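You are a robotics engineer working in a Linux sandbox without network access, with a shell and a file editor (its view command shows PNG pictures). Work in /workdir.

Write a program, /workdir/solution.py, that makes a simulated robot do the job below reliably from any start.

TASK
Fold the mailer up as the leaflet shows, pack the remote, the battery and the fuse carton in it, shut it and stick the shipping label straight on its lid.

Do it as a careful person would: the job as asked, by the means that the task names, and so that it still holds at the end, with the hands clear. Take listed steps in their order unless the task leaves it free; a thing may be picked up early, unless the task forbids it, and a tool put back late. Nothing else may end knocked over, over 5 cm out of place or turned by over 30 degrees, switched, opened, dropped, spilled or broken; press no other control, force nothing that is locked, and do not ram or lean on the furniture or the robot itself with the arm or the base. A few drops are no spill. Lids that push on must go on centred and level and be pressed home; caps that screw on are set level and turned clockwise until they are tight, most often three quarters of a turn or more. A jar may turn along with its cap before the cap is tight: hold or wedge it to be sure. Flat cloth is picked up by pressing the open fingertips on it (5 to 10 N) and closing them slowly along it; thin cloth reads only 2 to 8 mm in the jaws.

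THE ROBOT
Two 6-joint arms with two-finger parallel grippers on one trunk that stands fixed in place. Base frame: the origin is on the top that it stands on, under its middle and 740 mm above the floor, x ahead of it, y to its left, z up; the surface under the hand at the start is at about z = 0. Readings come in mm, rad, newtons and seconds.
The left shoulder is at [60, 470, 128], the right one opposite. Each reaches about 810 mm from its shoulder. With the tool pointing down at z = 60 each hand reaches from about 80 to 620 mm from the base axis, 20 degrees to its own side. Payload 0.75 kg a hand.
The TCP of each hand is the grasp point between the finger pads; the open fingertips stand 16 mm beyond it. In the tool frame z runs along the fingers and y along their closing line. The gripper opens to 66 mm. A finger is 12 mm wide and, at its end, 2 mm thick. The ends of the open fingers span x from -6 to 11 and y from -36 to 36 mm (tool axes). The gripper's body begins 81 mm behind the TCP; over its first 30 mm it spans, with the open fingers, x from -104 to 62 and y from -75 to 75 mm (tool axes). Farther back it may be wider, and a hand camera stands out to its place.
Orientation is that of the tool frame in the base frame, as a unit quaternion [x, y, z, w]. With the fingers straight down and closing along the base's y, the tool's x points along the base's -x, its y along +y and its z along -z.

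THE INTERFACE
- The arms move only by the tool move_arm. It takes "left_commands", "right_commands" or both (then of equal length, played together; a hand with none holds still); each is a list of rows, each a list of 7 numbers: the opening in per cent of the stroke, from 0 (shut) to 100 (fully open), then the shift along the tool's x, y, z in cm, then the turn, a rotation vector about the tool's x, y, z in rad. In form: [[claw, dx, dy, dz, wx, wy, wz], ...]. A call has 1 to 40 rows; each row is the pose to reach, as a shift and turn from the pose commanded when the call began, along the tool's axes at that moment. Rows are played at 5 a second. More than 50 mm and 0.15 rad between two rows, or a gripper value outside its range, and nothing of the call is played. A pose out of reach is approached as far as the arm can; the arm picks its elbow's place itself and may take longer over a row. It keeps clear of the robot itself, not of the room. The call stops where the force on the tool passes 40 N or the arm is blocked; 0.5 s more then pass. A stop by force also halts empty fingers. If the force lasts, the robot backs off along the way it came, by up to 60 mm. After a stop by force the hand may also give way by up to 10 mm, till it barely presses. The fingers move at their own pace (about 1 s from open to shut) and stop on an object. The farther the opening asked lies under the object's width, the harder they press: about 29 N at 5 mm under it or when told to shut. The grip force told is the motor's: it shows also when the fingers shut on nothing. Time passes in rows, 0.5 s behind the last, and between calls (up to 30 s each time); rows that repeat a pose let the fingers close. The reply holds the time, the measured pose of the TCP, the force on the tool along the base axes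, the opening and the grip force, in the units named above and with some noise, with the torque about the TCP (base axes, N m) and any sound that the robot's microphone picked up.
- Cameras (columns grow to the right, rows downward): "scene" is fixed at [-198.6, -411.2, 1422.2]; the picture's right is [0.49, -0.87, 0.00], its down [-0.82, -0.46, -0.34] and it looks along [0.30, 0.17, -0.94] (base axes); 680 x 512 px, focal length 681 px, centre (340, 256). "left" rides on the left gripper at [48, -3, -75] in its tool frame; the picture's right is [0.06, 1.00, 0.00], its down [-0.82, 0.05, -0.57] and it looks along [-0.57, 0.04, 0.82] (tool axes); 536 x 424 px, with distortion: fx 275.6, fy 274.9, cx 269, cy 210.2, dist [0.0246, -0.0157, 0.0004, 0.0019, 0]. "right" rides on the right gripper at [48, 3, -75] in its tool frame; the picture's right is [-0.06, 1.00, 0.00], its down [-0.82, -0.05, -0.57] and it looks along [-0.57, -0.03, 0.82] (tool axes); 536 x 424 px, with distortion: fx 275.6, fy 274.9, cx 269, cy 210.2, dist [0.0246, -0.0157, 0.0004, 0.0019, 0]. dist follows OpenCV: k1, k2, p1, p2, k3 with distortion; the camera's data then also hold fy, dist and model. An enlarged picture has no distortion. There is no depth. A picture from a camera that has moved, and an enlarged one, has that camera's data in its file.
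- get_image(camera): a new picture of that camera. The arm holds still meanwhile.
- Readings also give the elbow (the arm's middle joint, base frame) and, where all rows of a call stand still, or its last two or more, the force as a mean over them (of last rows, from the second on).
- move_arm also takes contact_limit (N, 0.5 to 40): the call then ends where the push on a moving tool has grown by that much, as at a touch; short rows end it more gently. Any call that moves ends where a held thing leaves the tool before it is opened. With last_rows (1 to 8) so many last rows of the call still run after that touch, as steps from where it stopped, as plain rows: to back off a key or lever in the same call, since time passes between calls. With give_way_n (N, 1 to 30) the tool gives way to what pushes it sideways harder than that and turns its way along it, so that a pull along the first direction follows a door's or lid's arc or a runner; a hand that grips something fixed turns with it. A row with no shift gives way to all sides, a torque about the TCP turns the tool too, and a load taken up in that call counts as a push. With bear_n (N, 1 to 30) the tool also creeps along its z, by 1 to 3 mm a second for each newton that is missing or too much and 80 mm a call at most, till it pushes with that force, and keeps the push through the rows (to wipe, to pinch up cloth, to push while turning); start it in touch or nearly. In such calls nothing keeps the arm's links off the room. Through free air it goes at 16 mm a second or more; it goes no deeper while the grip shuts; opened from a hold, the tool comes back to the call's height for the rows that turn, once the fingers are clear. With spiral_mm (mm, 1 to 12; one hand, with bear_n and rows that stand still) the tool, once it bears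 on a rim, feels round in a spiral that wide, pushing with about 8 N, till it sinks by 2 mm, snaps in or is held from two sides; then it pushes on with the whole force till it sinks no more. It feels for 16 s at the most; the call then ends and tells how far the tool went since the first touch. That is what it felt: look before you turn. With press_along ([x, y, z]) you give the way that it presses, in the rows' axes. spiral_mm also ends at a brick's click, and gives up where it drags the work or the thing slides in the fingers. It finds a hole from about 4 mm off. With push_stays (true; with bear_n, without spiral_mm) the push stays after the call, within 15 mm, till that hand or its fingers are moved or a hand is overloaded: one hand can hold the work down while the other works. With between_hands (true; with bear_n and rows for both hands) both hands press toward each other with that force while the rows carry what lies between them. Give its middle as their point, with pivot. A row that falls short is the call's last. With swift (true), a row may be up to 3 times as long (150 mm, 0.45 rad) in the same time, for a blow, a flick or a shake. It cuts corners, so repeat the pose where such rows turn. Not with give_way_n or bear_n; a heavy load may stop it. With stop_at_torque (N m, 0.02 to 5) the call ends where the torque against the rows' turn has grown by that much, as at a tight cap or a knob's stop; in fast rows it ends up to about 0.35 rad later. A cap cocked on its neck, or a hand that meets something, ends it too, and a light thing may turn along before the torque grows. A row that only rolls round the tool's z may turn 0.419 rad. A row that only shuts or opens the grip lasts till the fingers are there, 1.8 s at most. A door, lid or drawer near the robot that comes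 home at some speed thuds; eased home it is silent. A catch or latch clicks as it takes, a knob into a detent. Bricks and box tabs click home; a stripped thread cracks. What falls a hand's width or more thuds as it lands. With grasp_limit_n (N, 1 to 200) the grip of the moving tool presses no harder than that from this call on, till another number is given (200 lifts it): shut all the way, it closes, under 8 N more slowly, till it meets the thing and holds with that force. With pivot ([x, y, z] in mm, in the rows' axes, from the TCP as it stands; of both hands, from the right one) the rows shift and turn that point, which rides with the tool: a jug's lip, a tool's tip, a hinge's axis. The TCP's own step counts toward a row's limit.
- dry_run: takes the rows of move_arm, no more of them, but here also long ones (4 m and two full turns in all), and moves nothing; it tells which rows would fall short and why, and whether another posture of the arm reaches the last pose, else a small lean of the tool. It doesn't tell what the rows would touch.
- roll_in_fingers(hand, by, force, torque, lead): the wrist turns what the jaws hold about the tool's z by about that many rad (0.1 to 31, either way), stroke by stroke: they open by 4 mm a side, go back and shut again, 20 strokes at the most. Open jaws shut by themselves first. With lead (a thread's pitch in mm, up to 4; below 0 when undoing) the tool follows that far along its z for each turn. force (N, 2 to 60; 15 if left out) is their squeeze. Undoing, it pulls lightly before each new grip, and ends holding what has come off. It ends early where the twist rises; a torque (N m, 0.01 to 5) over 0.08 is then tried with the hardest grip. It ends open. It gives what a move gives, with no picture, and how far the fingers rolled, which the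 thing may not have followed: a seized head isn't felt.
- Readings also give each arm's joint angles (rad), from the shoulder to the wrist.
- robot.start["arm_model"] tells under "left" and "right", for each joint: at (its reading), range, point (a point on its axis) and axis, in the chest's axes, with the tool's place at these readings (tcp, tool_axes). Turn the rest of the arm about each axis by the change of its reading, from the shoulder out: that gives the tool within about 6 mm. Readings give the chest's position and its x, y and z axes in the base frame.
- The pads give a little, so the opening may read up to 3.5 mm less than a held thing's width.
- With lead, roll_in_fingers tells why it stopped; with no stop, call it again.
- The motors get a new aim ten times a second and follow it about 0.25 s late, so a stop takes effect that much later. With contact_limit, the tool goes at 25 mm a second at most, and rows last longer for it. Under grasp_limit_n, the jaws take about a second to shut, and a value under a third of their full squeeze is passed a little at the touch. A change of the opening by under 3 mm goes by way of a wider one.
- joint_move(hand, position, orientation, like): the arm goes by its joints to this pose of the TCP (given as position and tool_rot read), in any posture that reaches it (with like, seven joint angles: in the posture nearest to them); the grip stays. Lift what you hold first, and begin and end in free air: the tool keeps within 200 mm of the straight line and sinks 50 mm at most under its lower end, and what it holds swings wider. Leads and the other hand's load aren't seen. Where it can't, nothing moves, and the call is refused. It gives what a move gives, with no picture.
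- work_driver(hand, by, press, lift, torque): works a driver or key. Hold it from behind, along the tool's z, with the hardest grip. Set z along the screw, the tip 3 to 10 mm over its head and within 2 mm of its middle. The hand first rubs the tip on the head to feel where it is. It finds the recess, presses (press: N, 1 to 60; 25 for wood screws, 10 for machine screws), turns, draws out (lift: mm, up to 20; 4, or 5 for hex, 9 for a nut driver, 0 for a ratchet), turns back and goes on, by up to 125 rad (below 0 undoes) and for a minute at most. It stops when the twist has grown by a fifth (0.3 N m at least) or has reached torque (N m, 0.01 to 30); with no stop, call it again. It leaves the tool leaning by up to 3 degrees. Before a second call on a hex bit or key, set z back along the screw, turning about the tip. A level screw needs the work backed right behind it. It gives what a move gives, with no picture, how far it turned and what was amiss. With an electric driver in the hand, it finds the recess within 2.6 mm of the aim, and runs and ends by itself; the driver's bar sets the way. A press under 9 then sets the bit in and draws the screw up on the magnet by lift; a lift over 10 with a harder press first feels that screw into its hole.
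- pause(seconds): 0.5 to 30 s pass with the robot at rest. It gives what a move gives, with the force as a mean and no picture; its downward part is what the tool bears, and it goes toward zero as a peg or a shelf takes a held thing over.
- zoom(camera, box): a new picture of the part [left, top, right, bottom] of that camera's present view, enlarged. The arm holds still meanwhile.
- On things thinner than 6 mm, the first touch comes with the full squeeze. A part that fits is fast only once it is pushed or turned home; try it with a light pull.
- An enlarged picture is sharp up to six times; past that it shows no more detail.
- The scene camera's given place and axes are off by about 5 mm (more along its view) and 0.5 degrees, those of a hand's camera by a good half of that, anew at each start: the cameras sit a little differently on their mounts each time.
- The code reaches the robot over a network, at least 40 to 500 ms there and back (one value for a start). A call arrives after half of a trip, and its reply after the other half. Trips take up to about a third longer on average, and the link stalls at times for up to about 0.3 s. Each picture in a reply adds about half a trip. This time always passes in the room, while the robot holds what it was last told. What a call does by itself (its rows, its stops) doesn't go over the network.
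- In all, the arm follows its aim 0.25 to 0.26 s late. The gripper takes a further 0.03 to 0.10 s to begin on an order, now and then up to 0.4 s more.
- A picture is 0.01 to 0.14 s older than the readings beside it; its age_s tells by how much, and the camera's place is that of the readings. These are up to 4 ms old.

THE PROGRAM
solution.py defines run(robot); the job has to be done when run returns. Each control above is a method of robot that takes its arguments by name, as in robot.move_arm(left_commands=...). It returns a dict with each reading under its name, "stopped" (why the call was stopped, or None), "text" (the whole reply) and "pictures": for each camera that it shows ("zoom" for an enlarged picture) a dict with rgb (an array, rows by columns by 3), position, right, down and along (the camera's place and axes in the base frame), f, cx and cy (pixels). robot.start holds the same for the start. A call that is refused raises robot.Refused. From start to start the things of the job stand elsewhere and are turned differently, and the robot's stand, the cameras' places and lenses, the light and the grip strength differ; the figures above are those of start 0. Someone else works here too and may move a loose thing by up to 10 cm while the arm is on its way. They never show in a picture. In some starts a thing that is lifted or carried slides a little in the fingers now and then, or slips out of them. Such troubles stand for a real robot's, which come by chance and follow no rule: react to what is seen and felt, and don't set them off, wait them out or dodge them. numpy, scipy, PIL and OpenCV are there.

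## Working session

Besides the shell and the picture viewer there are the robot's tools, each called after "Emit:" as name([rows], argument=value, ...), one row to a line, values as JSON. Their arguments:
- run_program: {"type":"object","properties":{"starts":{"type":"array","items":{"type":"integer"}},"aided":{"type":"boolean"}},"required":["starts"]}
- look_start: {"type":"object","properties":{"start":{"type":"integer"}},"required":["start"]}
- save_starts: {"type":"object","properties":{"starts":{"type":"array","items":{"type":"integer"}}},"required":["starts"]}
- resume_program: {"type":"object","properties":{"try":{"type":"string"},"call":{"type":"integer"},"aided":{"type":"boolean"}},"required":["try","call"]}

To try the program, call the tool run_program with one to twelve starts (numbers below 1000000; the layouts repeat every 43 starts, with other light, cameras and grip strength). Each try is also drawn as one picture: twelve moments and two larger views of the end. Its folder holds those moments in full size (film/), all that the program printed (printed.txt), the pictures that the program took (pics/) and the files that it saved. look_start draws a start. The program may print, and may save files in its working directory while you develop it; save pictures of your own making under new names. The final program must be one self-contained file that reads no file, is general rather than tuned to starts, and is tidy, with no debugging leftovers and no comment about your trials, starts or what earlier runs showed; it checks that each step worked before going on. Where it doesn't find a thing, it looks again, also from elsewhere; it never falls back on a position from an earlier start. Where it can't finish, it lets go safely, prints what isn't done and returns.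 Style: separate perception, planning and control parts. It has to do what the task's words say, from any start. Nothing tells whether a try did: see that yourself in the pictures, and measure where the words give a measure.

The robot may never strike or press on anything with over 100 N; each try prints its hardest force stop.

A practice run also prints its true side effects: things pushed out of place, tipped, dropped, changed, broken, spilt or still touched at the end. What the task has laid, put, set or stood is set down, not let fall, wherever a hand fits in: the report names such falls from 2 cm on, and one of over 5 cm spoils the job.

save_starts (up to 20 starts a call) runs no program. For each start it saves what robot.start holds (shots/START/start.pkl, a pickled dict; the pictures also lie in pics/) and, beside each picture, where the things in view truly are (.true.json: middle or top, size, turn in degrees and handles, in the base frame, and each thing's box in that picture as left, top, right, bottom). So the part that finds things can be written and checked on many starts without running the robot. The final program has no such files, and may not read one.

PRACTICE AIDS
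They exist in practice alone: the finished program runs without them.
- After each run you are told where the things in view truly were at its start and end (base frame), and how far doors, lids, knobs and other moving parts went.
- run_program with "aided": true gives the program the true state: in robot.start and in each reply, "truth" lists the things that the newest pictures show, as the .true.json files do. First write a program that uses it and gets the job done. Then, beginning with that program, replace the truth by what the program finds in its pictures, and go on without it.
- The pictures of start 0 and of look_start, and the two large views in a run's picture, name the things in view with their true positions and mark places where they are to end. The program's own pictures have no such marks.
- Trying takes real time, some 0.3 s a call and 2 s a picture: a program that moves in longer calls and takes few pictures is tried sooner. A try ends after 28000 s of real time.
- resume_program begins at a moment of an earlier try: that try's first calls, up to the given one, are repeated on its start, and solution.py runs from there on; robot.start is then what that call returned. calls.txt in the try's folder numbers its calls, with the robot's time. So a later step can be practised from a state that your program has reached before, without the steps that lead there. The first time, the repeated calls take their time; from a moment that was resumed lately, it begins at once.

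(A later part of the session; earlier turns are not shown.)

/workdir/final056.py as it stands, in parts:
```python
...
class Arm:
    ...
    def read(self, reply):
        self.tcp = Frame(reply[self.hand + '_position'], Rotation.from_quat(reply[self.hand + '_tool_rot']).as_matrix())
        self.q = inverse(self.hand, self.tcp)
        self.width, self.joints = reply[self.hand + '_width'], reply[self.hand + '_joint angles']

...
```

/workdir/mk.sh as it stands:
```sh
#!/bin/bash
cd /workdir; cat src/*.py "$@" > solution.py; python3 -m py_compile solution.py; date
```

Emit:
run_program(starts=[510,639,682,607,616,641,643,603], aided=true)

```text
start 510: the program ran to its end; ended at 625 s after 227 calls; force stops 2, the hardest at 43 N; side effects: none; picture: runs/059_start510/film.png
truly, at the start (base frame, mm): mailer middle [179.0, -173.0, 2.0], turned 144.0 degrees; remote middle [497.0, -215.0, 8.0], turned 28.0 degrees; mailer inside top [176.0, -177.0, 3.0], turned 144.0 degrees; battery middle [500.0, -485.0, 8.0], turned -133.0 degrees; fuse carton middle [302.0, -454.0, 8.0], turned 156.0 degrees; shipping label middle [39.0, 200.0, 75.0], turned 140.0 degrees; mailer front wall middle [234.0, -97.0, 2.0], turned to 0.0 degrees (shut 90.0, open 0.0); mailer right front ear middle [136.0, -27.0, 2.0], turned to -0.0 degrees (shut 90.0, open 0.0); mailer left front ear middle [332.0, -170.0, 2.0], turned to -0.0 degrees (shut 90.0, open 0.0); mailer right outer wall middle [71.0, -94.0, 2.0], turned to -0.0 degrees (shut 90.0, open 0.0); mailer left outer wall middle [287.0, -252.0, 2.0], turned to -0.0 degrees (shut 90.0, open 0.0); mailer left wall top middle [318.0, -275.0, 2.0], turned to 0.0 degrees (shut 90.0, open 0.0);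 mailer left back ear middle [222.0, -320.0, 2.0], turned to 0.0 degrees (shut 90.0, open 0.0); mailer right wall top middle [39.0, -71.0, 2.0], turned to 0.0 degrees (shut 90.0, open 0.0); mailer left inner wall middle [349.0, -298.0, 2.0], turned to 0.0 degrees (shut 90.0, open 0.0); mailer right inner wall middle [8.0, -49.0, 2.0], turned to 0.0 degrees (shut 90.0, open 0.0)
truly, at the end (base frame, mm): mailer middle [282.0, -114.0, 2.0], turned -89.0 degrees; remote middle [680.0, -457.0, 8.0], turned -61.0 degrees; mailer inside top [286.0, -114.0, 3.0], turned -89.0 degrees; battery middle [536.0, -529.0, 8.0], turned -133.0 degrees; fuse carton middle [256.0, -570.0, 8.0], turned 157.0 degrees; shipping label middle [39.0, 200.0, 75.0], turned 140.0 degrees; mailer left inner wall middle [279.0, 97.0, 2.0], turned to -0.0 degrees (shut 90.0, open 0.0); mailer right inner wall middle [285.0, -325.0, 2.0], turned to 0.0 degrees (shut 90.0, open 0.0); mailer left wall top middle [279.0, 59.0, 2.0], turned to 0.2 degrees (shut 90.0, open 0.0); mailer right wall top middle [285.0, -287.0, 2.0], turned to 0.0 degrees (shut 90.0, open 0.0); mailer left outer wall middle [280.0, 20.0, 2.0], turned to 0.0 degrees (shut 90.0, open 0.0); mailer right outer wall middle [284.0, -248.0, 2.0], turned to 0.0 degrees (shut 90.0, open 0.0); mailer left back ear middle [373.0, 9.0, 2.0], turned to 0.0 degrees (shut 90.0, open 0.0); mailer right back ear middle [377.0, -234.0, 2.0], turned to 0.3 degrees (shut 90.0, open 0.0); mailer left front ear middle [187.0, 6.0, 2.0], turned to 0.2 degrees (shut 90.0, open 0.0); mailer right front ear middle [191.0, -237.0, 2.0], turned to 0.2 degrees (shut 90.0, open 0.0)
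truly, parts that move: mailer front wall turns from 90 (shut) to 0 (open) degrees: 0 at the start, 0 to 0.1 on the way, 0 at the end; mailer right front ear turns from 90 (shut) to 0 (open) degrees: -0 at the start, -0 to 0.2 on the way, 0.2 at the end; mailer left front ear turns from 90 (shut) to 0 (open) degrees: -0 at the start, -0 to 0.2 on the way, 0.2 at the end; mailer right outer wall turns from 90 (shut) to 0 (open) degrees: -0 at the start, -0 to 0.1 on the way, 0 at the end; mailer left outer wall turns from 90 (shut) to 0 (open) degrees: -0 at the start, -0 to -0 on the way, 0 at the end; mailer left wall top turns from 90 (shut) to 0 (open) degrees: 0 at the start, 0 to 0.4 on the way, 0.2 at the end; mailer left back ear turns from 90 (shut) to 0 (open) degrees: 0 at the start, 0 to 0.2 on the way, 0 at the end; mailer right wall top turns from 90 (shut) to 0 (open) degrees: 0 at the start, 0 to 0.1 on the way, 0 at the end

start 639: the program ran to its end; ended at 381 s after 177 calls; force stops 0; side effects: none; picture: runs/059_start639/film.png
truly, at the start (base frame, mm): mailer middle [179.0, -173.0, 2.0], turned 144.0 degrees; remote middle [497.0, -215.0, 8.0], turned 28.0 degrees; mailer inside top [176.0, -177.0, 3.0], turned 144.0 degrees; battery middle [500.0, -485.0, 8.0], turned -133.0 degrees; fuse carton middle [302.0, -454.0, 8.0], turned 156.0 degrees; shipping label middle [39.0, 200.0, 75.0], turned 140.0 degrees; mailer front wall middle [234.0, -97.0, 2.0], turned to 0.0 degrees (shut 90.0, open 0.0); mailer left front ear middle [332.0, -170.0, 2.0], turned to -0.0 degrees (shut 90.0, open 0.0); mailer right outer wall middle [71.0, -94.0, 2.0], turned to -0.0 degrees (shut 90.0, open 0.0); mailer left outer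 wall middle [287.0, -252.0, 2.0], turned to -0.0 degrees (shut 90.0, open 0.0); mailer right wall top middle [39.0, -71.0, 2.0], turned to 0.0 degrees (shut 90.0, open 0.0); mailer left back ear middle [222.0, -320.0, 2.0], turned to 0.0 degrees (shut 90.0, open 0.0); mailer left inner wall middle [349.0, -298.0, 2.0], turned to 0.0 degrees (shut 90.0, open 0.0); mailer left lid wing middle [160.0, -392.0, 2.0], turned to 0.0 degrees (shut 90.0, open 0.0); mailer left wall top middle [318.0, -275.0, 2.0], turned to 0.0 degrees (shut 90.0, open 0.0); mailer right inner wall middle [8.0, -49.0, 2.0], turned to 0.0 degrees (shut 90.0, open 0.0)
truly, at the end (base frame, mm): mailer middle [287.0, -114.0, 2.0], turned -89.0 degrees; remote middle [660.0, -514.0, 8.0], turned -61.0 degrees; mailer inside top [291.0, -114.0, 3.0], turned -89.0 degrees; battery middle [501.0, -607.0, 8.0], turned -134.0 degrees; fuse carton middle [344.0, -577.0, 8.0], turned 156.0 degrees; shipping label middle [39.0, 200.0, 75.0], turned 140.0 degrees; mailer left inner wall middle [285.0, 97.0, 2.0], turned to 0.1 degrees (shut 90.0, open 0.0); mailer right inner wall middle [289.0, -325.0, 2.0], turned to 0.0 degrees (shut 90.0, open 0.0); mailer left wall top middle [286.0, 59.0, 2.0], turned to 0.1 degrees (shut 90.0, open 0.0); mailer right wall top middle [289.0, -286.0, 2.0], turned to 0.0 degrees (shut 90.0, open 0.0); mailer left outer wall middle [286.0, 20.0, 2.0], turned to 0.0 degrees (shut 90.0, open 0.0); mailer right outer wall middle [288.0, -248.0, 2.0], turned to -0.0 degrees (shut 90.0, open 0.0); mailer left back ear middle [379.0, 9.0, 2.0], turned to 0.3 degrees (shut 90.0, open 0.0); mailer right back ear middle [382.0, -234.0, 2.0], turned to 0.3 degrees (shut 90.0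, open 0.0); mailer left front ear middle [193.0, 7.0, 2.0], turned to 0.1 degrees (shut 90.0, open 0.0); mailer right front ear middle [195.0, -236.0, 2.0], turned to 0.2 degrees (shut 90.0, open 0.0)
truly, parts that move: mailer front wall turns from 90 (shut) to 0 (open) degrees: 0 at the start, 0 to 0.1 on the way, -0 at the end; mailer left front ear turns from 90 (shut) to 0 (open) degrees: -0 at the start, -0 to 0.1 on the way, 0.1 at the end; mailer right outer wall turns from 90 (shut) to 0 (open) degrees: -0 at the start, -0 to -0 on the way, -0 at the end; mailer left outer wall turns from 90 (shut) to 0 (open) degrees: -0 at the start, -0 to -0 on the way, 0 at the end; mailer right wall top turns from 90 (shut) to 0 (open) degrees: 0 at the start, 0 to 0.1 on the way, 0 at the end; mailer left back ear turns from 90 (shut) to 0 (open) degrees: 0 at the start, 0 to 0.3 on the way, 0.3 at the end; mailer left inner wall turns from 90 (shut) to 0 (open) degrees: 0 at the start, 0 to 0.1 on the way, 0.1 at the end; mailer left lid wing turns from 90 (shut) to 0 (open) degrees: 0 at the start, 0 to 0 on the way, 0 at the end

start 682: the program ran to its end; ended at 360 s after 134 calls; force stops 2, the hardest at 40 N; side effects: none; picture: runs/059_start682/film.png
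truly, at the start (base frame, mm): mailer middle [179.0, -173.0, 2.0], turned 144.0 degrees; remote middle [497.0, -215.0, 8.0], turned 28.0 degrees; mailer inside top [176.0, -177.0, 3.0], turned 144.0 degrees; battery middle [500.0, -485.0, 8.0], turned -133.0 degrees; fuse carton middle [302.0, -454.0, 8.0], turned 156.0 degrees; shipping label middle [39.0, 200.0, 75.0], turned 140.0 degrees; mailer left inner wall middle [349.0, -298.0, 2.0], turned to 0.0 degrees (shut 90.0, open 0.0); mailer left wall top middle [318.0, -275.0, 2.0], turned to 0.0 degrees (shut 90.0, open 0.0); mailer left back ear middle [222.0, -320.0, 2.0], turned to 0.0 degrees (shut 90.0, open 0.0); mailer left outer wall middle [287.0, -252.0, 2.0], turned to -0.0 degrees (shut 90.0, open 0.0); mailer left lid wing middle [160.0, -392.0, 2.0], turned to 0.0 degrees (shut 90.0, open 0.0); mailer left front ear middle [332.0, -170.0, 2.0], turned to -0.0 degrees (shut 90.0, open 0.0); mailer back wall middle [123.0, -250.0, 2.0], turned to -0.0 degrees (shut 90.0, open 0.0); mailer lid middle [68.0, -325.0, 2.0], turned to -0.0 degrees (shut 90.0, open 0.0)
truly, at the end (base frame, mm): mailer middle [292.0, -115.0, 3.0], turned -94.0 degrees; remote middle [664.0, -415.0, 8.0], turned -62.0 degrees; mailer inside top [296.0, -116.0, 5.0], turned -94.0 degrees; battery middle [500.0, -485.0, 8.0], turned -133.0 degrees; fuse carton middle [302.0, -514.0, 8.0], turned 126.0 degrees; shipping label middle [39.0, 200.0, 75.0], turned 140.0 degrees; mailer left inner wall middle [306.0, 95.0, 3.0], turned to 0.7 degrees (shut 90.0, open 0.0); mailer right inner wall middle [279.0, -326.0, 6.0], turned to 0.3 degrees (shut 90.0, open 0.0); mailer left wall top middle [304.0, 57.0, 2.0], turned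 to 0.6 degrees (shut 90.0, open 0.0); mailer right wall top middle [281.0, -288.0, 5.0], turned to 0.4 degrees (shut 90.0, open 0.0); mailer left outer wall middle [301.0, 18.0, 3.0], turned to 0.1 degrees (shut 90.0, open 0.0); mailer right outer wall middle [284.0, -249.0, 5.0], turned to 0.4 degrees (shut 90.0, open 0.0); mailer left back ear middle [393.0, 0.0, 2.0], turned to 1.1 degrees (shut 90.0, open 0.0); mailer right back ear middle [377.0, -243.0, 4.0], turned to 1.4 degrees (shut 90.0, open 0.0); mailer left front ear middle [207.0, 12.0, 4.0], turned to 1.0 degrees (shut 90.0, open 0.0); mailer right front ear middle [192.0, -230.0, 4.0], turned to -4.1 degrees (shut 90.0, open 0.0)
truly, parts that move: mailer left inner wall turns from 90 (shut) to 0 (open) degrees: 0 at the start, 0 to 0.8 on the way, 0.7 at the end; mailer left wall top turns from 90 (shut) to 0 (open) degrees: 0 at the start, 0 to 1 on the way, 0.6 at the end; mailer left back ear turns from 90 (shut) to 0 (open) degrees: 0 at the start, 0 to 1.2 on the way, 1.1 at the end; mailer left outer wall turns from 90 (shut) to 0 (open) degrees: -0 at the start, -0.1 to 1.1 on the way, 0.1 at the end; mailer left lid wing turns from 90 (shut) to 0 (open) degrees: 0 at the start, 0 to 2.5 on the way, 1.2 at the end; mailer left front ear turns from 90 (shut) to 0 (open) degrees: -0 at the start, -0.5 to 1.4 on the way, 1 at the end; mailer back wall turns from 90 (shut) to 0 (open) degrees: -0 at the start, -0.2 to 0.8 on the way, 0.4 at the end; mailer lid turns from 90 (shut) to 0 (open) degrees: -0 at the start, -0 to 0.2 on the way, 0.1 at the end

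start 607: the program ran to its end; ended at 203 s after 103 calls; force stops 0; side effects: none; picture: runs/059_start607/film.png
truly, at the start (base frame, mm): mailer middle [178.0, -126.0, 2.0], turned 152.0 degrees; remote middle [367.0, -450.0, 8.0], turned 20.0 degrees; mailer inside top [176.0, -130.0, 3.0], turned 152.0 degrees; battery middle [233.0, -427.0, 8.0], turned -34.0 degrees; fuse carton middle [634.0, -272.0, 8.0], turned 61.0 degrees; shipping label middle [38.0, 272.0, 75.0], turned 166.0 degrees; mailer left inner wall middle [364.0, -226.0, 2.0], turned to 0.0 degrees (shut 90.0, open 0.0); mailer left lid wing middle [189.0, -345.0, 2.0], turned to 0.0 degrees (shut 90.0, open 0.0); mailer left back ear middle [241.0, -266.0, 2.0], turned to 0.0 degrees (shut 90.0, open 0.0); mailer left wall top middle [330.0, -208.0, 2.0], turned to 0.0 degrees (shut 90.0, open 0.0); mailer left outer wall middle [296.0, -190.0, 2.0], turned to -0.0 degrees (shut 90.0, open 0.0); mailer lid middle [89.0, -291.0, 2.0], turned to -0.0 degrees (shut 90.0, open 0.0); mailer left front ear middle [329.0, -101.0, 2.0], turned to -0.0 degrees (shut 90.0, open 0.0); mailer back wall middle [133.0, -210.0, 2.0], turned to -0.0 degrees (shut 90.0, open 0.0)
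truly, at the end (base frame, mm): mailer middle [293.0, -75.0, 2.0], turned -97.0 degrees; remote middle [463.0, -493.0, 8.0], turned 78.0 degrees; mailer inside top [297.0, -76.0, 3.0], turned -97.0 degrees; battery middle [273.0, -507.0, 8.0], turned -64.0 degrees; fuse carton middle [674.0, -374.0, 8.0], turned 62.0 degrees; shipping label middle [38.0, 272.0, 75.0], turned 166.0 degrees; mailer right inner wall middle [268.0, -285.0, 2.0], turned to 0.0 degrees (shut 90.0, open 0.0); mailer left inner wall middle [319.0, 134.0, 2.0], turned to 0.0 degrees (shut 90.0, open 0.0); mailer right wall top middle [272.0, -247.0, 2.0], turned to 0.1 degrees (shut 90.0, open 0.0); mailer left wall top middle [315.0, 96.0, 2.0], turned to 0.0 degrees (shut 90.0, open 0.0); mailer right outer wall middle [277.0, -208.0, 2.0], turned to -0.0 degrees (shut 90.0, open 0.0); mailer left outer wall middle [310.0, 58.0, 2.0], turned to 0.0 degrees (shut 90.0, open 0.0); mailer right back ear middle [371.0, -207.0, 2.0], turned to 0.5 degrees (shut 90.0, open 0.0); mailer left back ear middle [401.0, 34.0, 2.0], turned to 0.0 degrees (shut 90.0, open 0.0); mailer right front ear middle [186.0, -184.0, 2.0], turned to 0.1 degrees (shut 90.0, open 0.0); mailer left front ear middle [216.0, 57.0, 2.0], turned to 0.1 degrees (shut 90.0, open 0.0)
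truly, parts that move: mailer left inner wall turns from 90 (shut) to 0 (open) degrees: 0 at the start, 0 to 0 on the way, 0 at the end; mailer left lid wing turns from 90 (shut) to 0 (open) degrees: 0 at the start, 0 to 0 on the way, 0 at the end; mailer left back ear turns from 90 (shut) to 0 (open) degrees: 0 at the start, 0 to 0 on the way, 0 at the end; mailer left wall top turns from 90 (shut) to 0 (open) degrees: 0 at the start, 0 to 0 on the way, 0 at the end; mailer left outer wall turns from 90 (shut) to 0 (open) degrees: -0 at the start, -0 to -0 on the way, 0 at the end; mailer lid turns from 90 (shut) to 0 (open) degrees: -0 at the start, -0 to -0 on the way, -0 at the end; mailer left front ear turns from 90 (shut) to 0 (open) degrees: -0 at the start, -0 to 0.1 on the way, 0.1 at the end; mailer back wall turns from 90 (shut) to 0 (open) degrees: -0 at the start, -0 to -0 on the way, 0 at the end

start 616: the program ran to its end; ended at 214 s after 110 calls; force stops 1, the hardest at 40 N; side effects: none; picture: runs/059_start616/film.png
truly, at the start (base frame, mm): mailer middle [166.0, -133.0, 2.0], turned -69.0 degrees; remote middle [423.0, 135.0, 8.0], turned -94.0 degrees; mailer inside top [170.0, -132.0, 3.0], turned -69.0 degrees; battery middle [184.0, 300.0, 8.0], turned 76.0 degrees; fuse carton middle [334.0, 220.0, 8.0], turned 168.0 degrees; shipping label middle [354.0, -377.0, 75.0], turned -89.0 degrees; mailer back wall middle [255.0, -99.0, 2.0], turned to -0.0 degrees (shut 90.0, open 0.0); mailer lid middle [341.0, -66.0, 2.0], turned to -0.0 degrees (shut 90.0, open 0.0); mailer right back ear middle [297.0, -213.0, 2.0], turned to 0.0 degrees (shut 90.0, open 0.0); mailer right lid wing middle [382.0, -171.0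, 2.0], turned to 0.0 degrees (shut 90.0, open 0.0); mailer left back ear middle [209.0, 14.0, 2.0], turned to 0.0 degrees (shut 90.0, open 0.0); mailer right outer wall middle [214.0, -258.0, 2.0], turned to -0.0 degrees (shut 90.0, open 0.0); mailer left lid wing middle [300.0, 40.0, 2.0], turned to 0.0 degrees (shut 90.0, open 0.0); mailer right wall top middle [229.0, -294.0, 2.0], turned to 0.0 degrees (shut 90.0, open 0.0); mailer tuck flap middle [424.0, -33.0, 2.0], turned to -0.0 degrees (shut 90.0, open 0.0); mailer left outer wall middle [118.0, -8.0, 2.0], turned to -0.0 degrees (shut 90.0, open 0.0)
truly, at the end (base frame, mm): mailer middle [298.0, 66.0, 2.0], turned -84.0 degrees; remote middle [462.0, 335.0, 8.0], turned -125.0 degrees; mailer inside top [302.0, 66.0, 3.0], turned -84.0 degrees; battery middle [124.0, 281.0, 8.0], turned 75.0 degrees; fuse carton middle [331.0, 399.0, 8.0], turned 138.0 degrees; shipping label middle [354.0, -377.0, 75.0], turned -89.0 degrees; mailer left inner wall middle [276.0, 276.0, 2.0], turned to 0.0 degrees (shut 90.0, open 0.0); mailer right inner wall middle [319.0, -144.0, 2.0], turned to 0.0 degrees (shut 90.0, open 0.0); mailer left wall top middle [280.0, 237.0, 2.0], turned to 0.0 degrees (shut 90.0, open 0.0); mailer right wall top middle [315.0, -106.0, 2.0], turned to 0.1 degrees (shut 90.0, open 0.0); mailer left outer wall middle [284.0, 199.0, 2.0], turned to 0.0 degrees (shut 90.0, open 0.0); mailer right outer wall middle [311.0, -68.0, 2.0], turned to -0.0 degrees (shut 90.0, open 0.0); mailer left back ear middle [378.0, 196.0, 2.0], turned to 0.0 degrees (shut 90.0, open 0.0); mailer right back ear middle [403.0, -46.0, 2.0], turned to 0.2 degrees (shut 90.0, open 0.0); mailer left front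 ear middle [192.0, 177.0, 2.0], turned to 0.0 degrees (shut 90.0, open 0.0); mailer right front ear middle [217.0, -65.0, 2.0], turned to 0.0 degrees (shut 90.0, open 0.0)
truly, parts that move: mailer back wall turns from 90 (shut) to 0 (open) degrees: -0 at the start, -0 to -0 on the way, 0 at the end; mailer lid turns from 90 (shut) to 0 (open) degrees: -0 at the start, -0 to -0 on the way, 0 at the end; mailer right back ear turns from 90 (shut) to 0 (open) degrees: 0 at the start, 0 to 0.2 on the way, 0.2 at the end; mailer right lid wing turns from 90 (shut) to 0 (open) degrees: 0 at the start, 0 to 0 on the way, 0 at the end; mailer left back ear turns from 90 (shut) to 0 (open) degrees: 0 at the start, 0 to 0 on the way, 0 at the end; mailer right outer wall turns from 90 (shut) to 0 (open) degrees: -0 at the start, -0 to -0 on the way, -0 at the end; mailer left lid wing turns from 90 (shut) to 0 (open) degrees: 0 at the start, 0 to 0 on the way, 0 at the end; mailer right wall top turns from 90 (shut) to 0 (open) degrees: 0 at the start, 0 to 0.1 on the way, 0.1 at the end

start 641: the program ran to its end; ended at 167 s after 79 calls; force stops 0; side effects: none; picture: runs/059_start641/film.png
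truly, at the start (base frame, mm): mailer middle [392.0, 59.0, 2.0], turned 98.0 degrees; remote middle [113.0, 279.0, 8.0], turned 117.0 degrees; mailer inside top [388.0, 58.0, 3.0], turned 98.0 degrees; battery middle [229.0, 303.0, 8.0], turned 84.0 degrees; fuse carton middle [230.0, 546.0, 8.0], turned 87.0 degrees; shipping label middle [122.0, -225.0, 75.0], turned -78.0 degrees; leaflet middle [539.0, -398.0, 133.0], turned -75.0 degrees; mailer right inner wall middle [362.0, 268.0, 2.0], turned to 0.0 degrees (shut 90.0, open 0.0); mailer right wall top middle [367.0, 230.0, 2.0], turned to 0.0 degrees (shut 90.0, open 0.0); mailer right outer wall middle [373.0, 191.0, 2.0], turned to -0.0 degrees (shut 90.0, open 0.0); mailer right front ear middle [467.0, 192.0, 2.0], turned to -0.0 degrees (shut 90.0, open 0.0); mailer left inner wall middle [422.0, -150.0, 2.0], turned to 0.0 degrees (shut 90.0, open 0.0); label feeder middle [165.0, -216.0, 38.0], turned -78.0 degrees; mailer right back ear middle [282.0, 166.0, 2.0], turned to 0.0 degrees (shut 90.0, open 0.0); mailer left wall top middle [416.0, -112.0, 2.0], turned to 0.0 degrees (shut 90.0, open 0.0); mailer right lid wing middle [190.0, 144.0, 2.0], turned to 0.0 degrees (shut 90.0, open 0.0)
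truly, at the end (base frame, mm): mailer middle [292.0, 74.0, 2.0], turned -80.0 degrees; remote middle [73.0, 279.0, 8.0], turned 147.0 degrees; mailer inside top [295.0, 74.0, 3.0], turned -80.0 degrees; battery middle [250.0, 425.0, 8.0], turned 84.0 degrees; fuse carton middle [230.0, 546.0, 8.0], turned 87.0 degrees; shipping label middle [122.0, -225.0, 75.0], turned -78.0 degrees; mailer right inner wall middle [328.0, -134.0, 2.0], turned to 0.0 degrees (shut 90.0, open 0.0); mailer left inner wall middle [255.0, 281.0, 2.0], turned to -0.0 degrees (shut 90.0, open 0.0); mailer right wall top middle [321.0, -97.0, 2.0], turned to -0.0 degrees (shut 90.0, open 0.0); mailer left wall top middle [262.0, 244.0, 2.0], turned to 0.2 degrees (shut 90.0, open 0.0); mailer right outer wall middle [315.0, -58.0, 2.0], turned to 0.0 degrees (shut 90.0, open 0.0); mailer left outer wall middle [268.0, 206.0, 2.0], turned to 0.0 degrees (shut 90.0, open 0.0); mailer right back ear middle [404.0, -30.0, 2.0], turned to 0.0 degrees (shut 90.0, open 0.0); label feeder middle [165.0, -216.0, 38.0], turned -78.0 degrees; mailer left back ear middle [362.0, 209.0, 2.0], turned to 0.0 degrees (shut 90.0, open 0.0); mailer right front ear middle [221.0, -62.0, 2.0], turned to 0.0 degrees (shut 90.0, open 0.0)
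truly, parts that move: mailer right inner wall turns from 90 (shut) to 0 (open) degrees: 0 at the start, 0 to 0 on the way, 0 at the end; mailer right wall top turns from 90 (shut) to 0 (open) degrees: 0 at the start, 0 to 0 on the way, -0 at the end; mailer right outer wall turns from 90 (shut) to 0 (open) degrees: -0 at the start, -0 to -0 on the way, 0 at the end; mailer right front ear turns from 90 (shut) to 0 (open) degrees: -0 at the start, -0 to -0 on the way, 0 at the end; mailer left inner wall turns from 90 (shut) to 0 (open) degrees: 0 at the start, 0 to 0 on the way, -0 at the end; mailer right back ear turns from 90 (shut) to 0 (open) degrees: 0 at the start, 0 to 0 on the way, 0 at the end; mailer left wall top turns from 90 (shut) to 0 (open) degrees: 0 at the start, 0 to 0.2 on the way, 0.2 at the end; mailer right lid wing turns from 90 (shut) to 0 (open) degrees: 0 at the start, 0 to 0.1 on the way, 0.1 at the end

start 643: the program ran to its end; ended at 136 s after 69 calls; force stops 0; side effects: none; picture: runs/059_start643/film.png
truly, at the start (base frame, mm): mailer middle [134.0, 77.0, 2.0], turned -84.0 degrees; remote middle [449.0, 250.0, 8.0], turned -133.0 degrees; mailer inside top [138.0, 78.0, 3.0], turned -84.0 degrees; battery middle [259.0, 354.0, 8.0], turned -12.0 degrees; fuse carton middle [459.0, 353.0, 8.0], turned 120.0 degrees; shipping label middle [195.0, -363.0, 75.0], turned -104.0 degrees; leaflet middle [515.0, -416.0, 133.0], turned -101.0 degrees; label feeder middle [237.0, -373.0, 38.0], turned -104.0 degrees; mailer left lid wing middle [308.0, 211.0, 2.0], turned to 0.0 degrees (shut 90.0, open 0.0); mailer left back ear middle [213.0, 208.0, 2.0], turned to 0.0 degrees (shut 90.0, open 0.0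); mailer left inner wall middle [111.0, 287.0, 2.0], turned to 0.0 degrees (shut 90.0, open 0.0); mailer left wall top middle [115.0, 249.0, 2.0], turned to 0.0 degrees (shut 90.0, open 0.0); mailer left outer wall middle [119.0, 210.0, 2.0], turned to -0.0 degrees (shut 90.0, open 0.0); mailer lid middle [320.0, 98.0, 2.0], turned to -0.0 degrees (shut 90.0, open 0.0); mailer back wall middle [228.0, 88.0, 2.0], turned to -0.0 degrees (shut 90.0, open 0.0); mailer tuck flap middle [409.0, 108.0, 2.0], turned to -0.0 degrees (shut 90.0, open 0.0)
truly, at the end (base frame, mm): mailer middle [295.0, 63.0, 2.0], turned -82.0 degrees; remote middle [566.0, 330.0, 8.0], turned -163.0 degrees; mailer inside top [299.0, 64.0, 3.0], turned -82.0 degrees; battery middle [256.0, 417.0, 8.0], turned -13.0 degrees; fuse carton middle [459.0, 353.0, 8.0], turned 120.0 degrees; shipping label middle [195.0, -363.0, 75.0], turned -104.0 degrees; mailer left inner wall middle [265.0, 272.0, 2.0], turned to -0.0 degrees (shut 90.0, open 0.0); mailer right inner wall middle [325.0, -145.0, 2.0], turned to 0.0 degrees (shut 90.0, open 0.0); mailer left wall top middle [270.0, 235.0, 2.0], turned to 0.1 degrees (shut 90.0, open 0.0); mailer right wall top middle [320.0, -108.0, 2.0], turned to 0.1 degrees (shut 90.0, open 0.0); mailer right outer wall middle [314.0, -69.0, 2.0], turned to 0.0 degrees (shut 90.0, open 0.0); mailer left outer wall middle [276.0, 196.0, 2.0], turned to 0.0 degrees (shut 90.0, open 0.0); mailer left back ear middle [370.0, 197.0, 2.0], turned to 0.1 degrees (shut 90.0, open 0.0); mailer right back ear middle [405.0, -43.0, 2.0], turned to 0.0 degrees (shut 90.0, open 0.0); mailer right front ear middle [220.0, -70.0, 2.0], turned to 0.0 degrees (shut 90.0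, open 0.0); mailer left front ear middle [185.0, 170.0, 2.0], turned to 0.0 degrees (shut 90.0, open 0.0)
truly, parts that move: mailer left lid wing turns from 90 (shut) to 0 (open) degrees: 0 at the start, 0 to 0 on the way, 0 at the end; mailer left back ear turns from 90 (shut) to 0 (open) degrees: 0 at the start, 0 to 0.1 on the way, 0.1 at the end; mailer left inner wall turns from 90 (shut) to 0 (open) degrees: 0 at the start, 0 to 0 on the way, -0 at the end; mailer left wall top turns from 90 (shut) to 0 (open) degrees: 0 at the start, 0 to 0.1 on the way, 0.1 at the end; mailer left outer wall turns from 90 (shut) to 0 (open) degrees: -0 at the start, -0 to -0 on the way, 0 at the end; mailer lid turns from 90 (shut) to 0 (open) degrees: -0 at the start, -0 to -0 on the way, -0 at the end; mailer back wall turns from 90 (shut) to 0 (open) degrees: -0 at the start, -0 to -0 on the way, -0 at the end; mailer tuck flap turns from 90 (shut) to 0 (open) degrees: -0 at the start, -0 to -0 on the way, -0 at the end

start 603: the program ran to its end; ended at 170 s after 78 calls; force stops 0; side effects: none; picture: runs/059_start603/film.png
truly, at the start (base frame, mm): mailer middle [361.0, -52.0, 2.0], turned 74.0 degrees; remote middle [523.0, 308.0, 8.0], turned 77.0 degrees; mailer inside top [357.0, -51.0, 3.0], turned 74.0 degrees; battery middle [118.0, 227.0, 8.0], turned -42.0 degrees; fuse carton middle [331.0, 342.0, 8.0], turned 44.0 degrees; shipping label middle [410.0, -336.0, 75.0], turned -81.0 degrees; mailer back wall middle [270.0, -26.0, 2.0], turned to -0.0 degrees (shut 90.0, open 0.0); mailer left outer wall middle [325.0, -181.0, 2.0], turned to -0.0 degrees (shut 90.0, open 0.0); mailer front wall middle [452.0, -78.0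, 2.0], turned to 0.0 degrees (shut 90.0, open 0.0); mailer left back ear middle [238.0, -144.0, 2.0], turned to 0.0 degrees (shut 90.0, open 0.0); mailer left front ear middle [418.0, -194.0, 2.0], turned to -0.0 degrees (shut 90.0, open 0.0); mailer left wall top middle [314.0, -218.0, 2.0], turned to 0.0 degrees (shut 90.0, open 0.0); mailer right outer wall middle [397.0, 77.0, 2.0], turned to -0.0 degrees (shut 90.0, open 0.0); mailer left inner wall middle [304.0, -255.0, 2.0], turned to 0.0 degrees (shut 90.0, open 0.0); mailer right back ear middle [304.0, 90.0, 2.0], turned to 0.0 degrees (shut 90.0, open 0.0); mailer right front ear middle [483.0, 40.0, 2.0], turned to -0.0 degrees (shut 90.0, open 0.0)
truly, at the end (base frame, mm): mailer middle [304.0, 63.0, 2.0], turned -83.0 degrees; remote middle [562.0, 349.0, 8.0], turned 77.0 degrees; mailer inside top [308.0, 64.0, 3.0], turned -83.0 degrees; battery middle [118.0, 227.0, 8.0], turned -42.0 degrees; fuse carton middle [331.0, 403.0, 8.0], turned 45.0 degrees; shipping label middle [410.0, -336.0, 75.0], turned -81.0 degrees; mailer left inner wall middle [279.0, 273.0, 2.0], turned to -0.0 degrees (shut 90.0, open 0.0); mailer right inner wall middle [329.0, -146.0, 2.0], turned to -0.0 degrees (shut 90.0, open 0.0); mailer left wall top middle [284.0, 235.0, 2.0], turned to 0.1 degrees (shut 90.0, open 0.0); mailer right wall top middle [324.0, -108.0, 2.0], turned to 0.2 degrees (shut 90.0, open 0.0); mailer right outer wall middle [320.0, -70.0, 2.0], turned to -0.0 degrees (shut 90.0, open 0.0); mailer left outer wall middle [288.0, 196.0, 2.0], turned to 0.3 degrees (shut 90.0, open 0.0); mailer right back ear middle [411.0, -46.0, 2.0], turned to 1.1 degrees (shut 90.0, open 0.0); mailer left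 back ear middle [382.0, 195.0, 2.0], turned to 0.1 degrees (shut 90.0, open 0.0); label feeder middle [453.0, -330.0, 38.0], turned -81.0 degrees; mailer right front ear middle [226.0, -68.0, 2.0], turned to 0.0 degrees (shut 90.0, open 0.0)
truly, parts that move: mailer back wall turns from 90 (shut) to 0 (open) degrees: -0 at the start, -0 to -0 on the way, -0 at the end; mailer left outer wall turns from 90 (shut) to 0 (open) degrees: -0 at the start, -0 to 0.3 on the way, 0.3 at the end; mailer front wall turns from 90 (shut) to 0 (open) degrees: 0 at the start, 0 to 0 on the way, 0 at the end; mailer left back ear turns from 90 (shut) to 0 (open) degrees: 0 at the start, 0 to 0.1 on the way, 0.1 at the end; mailer left front ear turns from 90 (shut) to 0 (open) degrees: -0 at the start, -0 to 0.2 on the way, 0.2 at the end; mailer left wall top turns from 90 (shut) to 0 (open) degrees: 0 at the start, 0 to 0.1 on the way, 0.1 at the end; mailer right outer wall turns from 90 (shut) to 0 (open) degrees: -0 at the start, -0 to -0 on the way, -0 at the end; mailer left inner wall turns from 90 (shut) to 0 (open) degrees: 0 at the start, 0 to 0 on the way, -0 at the end
```

```bash
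cd /workdir; for s in 510 639 682; do echo == $s; grep -v " saw " runs/059_start$s/out.txt | cut -c1-110; done; for s in 607 616 641 643 603; do echo -n "$s: "; awk '/^calib/{c++; printf "%s/%s ", $2,$4} c==1&&/^  #.* d\(/{printf "%s ", $4} c==1&&/>>.*force/{printf "STOP "}' runs/059_start$s/out.txt; echo; done
```

```text
== 510
calib 5 / 10 (177,-179,143.5) gauge (-2,5,-0.4)
survey rem err(-1,4,2.4) bat err(-1,-1,8.4) fus err(-1,-1,-5.6) lab err(0,-0,0.4)
@19 set_up
  slide to [ 285. -120.  -90.]
  park remote (598,-322,-32.6)
  park fuse carton (300,-518,156.1)
  #57 128s (174,-184,142.4) d(23,55,19.7) L-4 T-26 rR30 iR41
   >> 60 ['stopped in row 10 (right hand): the force on the tool passed its limit at 40 N (the readings are fr
  #67 155s (169,-189,142.8) d(22,49,20.0) wL1
  #75 185s (167,-197,141.4) d(14,52,18.5) T-23 rR25 beR-3 wR5 ERR(1,0,0.2) L-6 doubt0.03/0.00
   >> 78 ['stopped in row 10 (right hand): the force on the tool passed its limit at 43 N (the readings are fr
  #86 214s (167,-199,141.5) d(-4,111,49.3) L-21 wR20 wL10 ERR(1,0,0.2) L-21 wL10 doubt0.04/0.00
  #90 238s (167,-199,141.5) d(1,0,0.2)  ERR(1,0,0.3) L-7 wL5 doubt0.03/0.00
  #98 263s (167,-206,139.6) d(14,51,17.8)  ERR(1,0,0.1) L-8 wL5 doubt0.03/0.00
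  #106 293s (278,-184,91.0) d(-0,2,0.2) L-1 T2 rR2 iR-2 beR0 wR2
  park remote (654,-425,-32.0)
  #129 364s (345,-237,53.6) d(-7,4,-0.2) T-2 wR-1
  #138 403s (352,-144,115.2) d(-1,8,-2.4) iR0 wL-0
  park remote (675,-464,-62.1)
  park battery (535,-532,-133.4)
  park fuse carton (256,-576,156.6)
  #191 538s (413,-316,20.2) d(-9,3,0.5) beR-3 wL-4
  #199 560s (387,-298,-34.3) d(-1,-4,0.5) T-2 iR-5 wR4 wL-1
  #207 582s (339,-249,-51.2) d(-0,-7,0.7) 
  #215 608s (280,-120,-89.5) d(-0,-5,0.5) T1 feR2
calib 8 / 8 (280,-119,-89.6) gauge (5,-2,-0.5)
END 624s real 1135s  | rem[352 390   8] 28 t0 bat[420 245   8] -44 t0 fus[455 -36   8] -114 t0 shi[-320 -236  
== 639
calib 5 / 10 (182,-182,143.7) gauge (-8,5,-0.2)
survey rem err(0,1,2.2) bat err(2,-1,3.2) fus err(2,-3,-5.8) lab err(0,-0,-4.8)
@19 set_up
  slide to [ 285. -120.  -90.]
  park remote (637,-383,-31.8)
  park fuse carton (298,-522,156.9)
  #57 116s (454,-200,-25.1) d(80,169,64.9) F11 B5 L-18 T13 oR4 rR-19 iR-10 beR11 feR15 wR-14 oL6 rL-23 iL-11 f
  #61 149s (418,-120,-135.0) d(2,0,-0.1) beR-4 feR-3 feL-3 ERR(3,-1,-0.1) 
  park remote (658,-520,-61.0)
  park battery (497,-573,-133.1)
  park fuse carton (338,-583,156.8)
  #115 258s (417,-136,-131.8) d(-60,-18,-4.3) wL-9 ERR(2,-1,-0.3) feL-5
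  park battery (497,-614,-133.2)
  #138 300s (418,-151,-129.5) d(-19,-3,-0.1)  ERR(2,-1,-0.3) feL-5
  #146 318s (419,-160,-127.5) d(-44,-8,-2.6)  ERR(2,-1,-0.3) feL-5
  #154 341s (294,-105,-101.9) d(-15,9,-11.9) beL-4 wL-1 ERR(1,-2,-0.1) 
  #157 346s (294,-105,-101.9) d(0,0,-0.0) beL-4 wL-2 ERR(2,-2,-0.1) beL-5
  #165 370s (289,-124,-89.8) d(4,4,0.2)  ERR(1,-2,-0.2) 
calib 8 / 8 (291,-120,-89.8) gauge (6,3,-0.3)
END 381s real 777s  | rem[389 389   8] 32 t0 bat[489 235   8] -41 t0 fus[466  76   8] -111 t0 shi[-297 -262   
== 682
calib 6 / 10 (179,-181,143.5) gauge (-4,6,-0.4)
survey rem err(-0,1,2.4) bat err(2,-0,-1.6) fus err(1,-2,-5.6) lab err(-3,-1,0.4)
@19 set_up
  slide to [ 285. -120.  -90.]
  park remote (618,-321,-32.3)
  park fuse carton (298,-520,126.0)
  #57 111s (175,-189,140.9) d(16,61,22.3) T-24 rR32 iR41 ERR(2,1,0.2)  doubt0.03/0.00
  #65 150s (278,-187,93.5) d(1,8,1.7) F2 T-1 oR3 rR-3 iR0 iL-2 ERR(2,2,-0.1) 
  park remote (659,-421,-61.9)
  #88 214s (356,-242,50.4) d(-1,0,-0.7) wR-0 rL5 wL2
   >> 92 ['stopped in row 3 (right hand): the force on the tool passed its limit at 40 N (the readings are fro
  #98 242s (352,-240,54.2) d(-58,57,-59.7) 
   >> 102 ['stopped in row 3 (right hand): the force on the tool passed its limit at 40 N (the readings are fr
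  #108 279s (349,-232,57.3) d(-71,53,-60.7) wL-3 ERR(-0,2,-0.0) oR5
  #117 322s (332,-89,163.9) d(1,5,0.2) iR2 beR6
  #125 350s (291,-123,-94.2) d(3,6,-4.2) beR3 feL2 wL0
calib 6 / 6 (291,-121,-94.1) gauge (6,-1,-0.3)
END 360s real 696s feR-4 | rem[275 390   8] 32 t0 bat[355 231   8] -39 t0 fus[397  36   8] -140 t0 shi[-298 -2
607: 6/10 d(0,14,-6.8) d(-0,0,0.0) d(0,-2,-0.4) 8/8 
616: 9/10 STOP d(171,-143,15.6) d(-2,-0,-0.0) d(68,-37,11.5) d(-0,-0,0.0) d(-1,-1,-1.5) 8/8 
641: 9/10 d(4,1,1.2) d(3,7,3.1) d(-0,0,0.0) 6/6 
643: 10/10 d(-1,-1,0.7) 8/8 
603: 10/10 d(1,-1,-0.2) d(0,1,-0.4) 8/8 
```

```bash
cd /workdir; ./mk.sh; awk 'length>120' solution.py; diff final056.py solution.py; python3 -c "import ast;ast.parse(open('solution.py').read())"; python3 -m pyflakes solution.py 2>&1 | head; cp solution.py final060.py
```

```text
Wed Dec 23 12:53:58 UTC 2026
925a926,931
> def pose_gap(frame, pose):
>     """About how many mm the mailer's parts have to go from this frame to that pose."""
>     x, y, turn = pose_of(frame) - pose
>     return np.linalg.norm((x, y, 150 * wrap(turn)))
> 
> 
1182,1183c1188,1189
< def plan_slide(room, mailer, goal, stalls):
<     """A path to the goal, how far along it the mailer gets in one go, and the moves. Stalls lift the fingertips."""
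---
> def plan_slide(room, mailer, goal, level):
>     """A path to the goal, how far along it the mailer gets in one go, and the moves. `level` lifts the fingertips."""
1187c1193
<     for lift in (0, 0.8, 1.6)[stalls % 3:]:
---
>     for lift in 0.8 * np.arange(level, 3):
1395,1396c1401,1402
<     rim = way((93, -18, 74), (11, -6))
<     plan.go([rim.but(14)], learn=0.3)
---
>     rim = astride(0, 91.5, 74, 0, 3, down=0)
>     plan.go([rim.but(14)] * 4, learn=0.3)
1438c1444
<         give = np.interp(angle, (60, 115), (1, 0)) * (force > 0)  # back wall and lid bend forward under the push
---
>         give = np.interp(angle, (60, 115), (stiff, 0)) * (force > 0)  # back wall and lid bend forward under the push
1443a1450
>     stiff = np.interp(start, (15, 45), (1, 0))  # a wing that has been bent before yields sooner than the lid
1446c1453,1454
<     plan.go([behind(a, force=3.5 * (a > start)) for a in np.linspace(start, 115, 7)], brace=0.5, speed=70)
---
>     plan.go([behind(a, out=42 + 5 * stiff, force=3.5 * (a > start)) for a in np.linspace(start, 115, 7)],
>             brace=0.5, speed=70)
2432,2434c2440,2442
<         stalls = 0
<         while np.linalg.norm(wrap((pose_of(self.mailer.frame) - goal) / (1000, 1000, 1)) * (1000, 1000, 150)) > within:
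<             self.count('slide the mailer', most=20)
---
>         level = 0
>         while pose_gap(self.mailer.frame, goal) > within:
>             self.count('slide the mailer', most=24)
2436c2444
<             path, end, moves = plan_slide(self.room, mailer, goal, stalls)
---
>             path, end, moves = plan_slide(self.room, mailer, goal, level)
2442c2450
<             stalls += not self.rig.perform(moves)
---
>             made = self.rig.perform(moves)
2443a2452,2455
>             if not made:  # fingertips that are too low dig into the table
>                 level = level + 1 if level < 2 else 0
>             elif pose_gap(self.mailer.frame, path[end]) > pose_gap(mailer.frame, path[end]) / 2:
>                 level, within = max(level - 1, -2), within + 4  # those that are too high ride over the card
python3.13: No module named pyflakes
```

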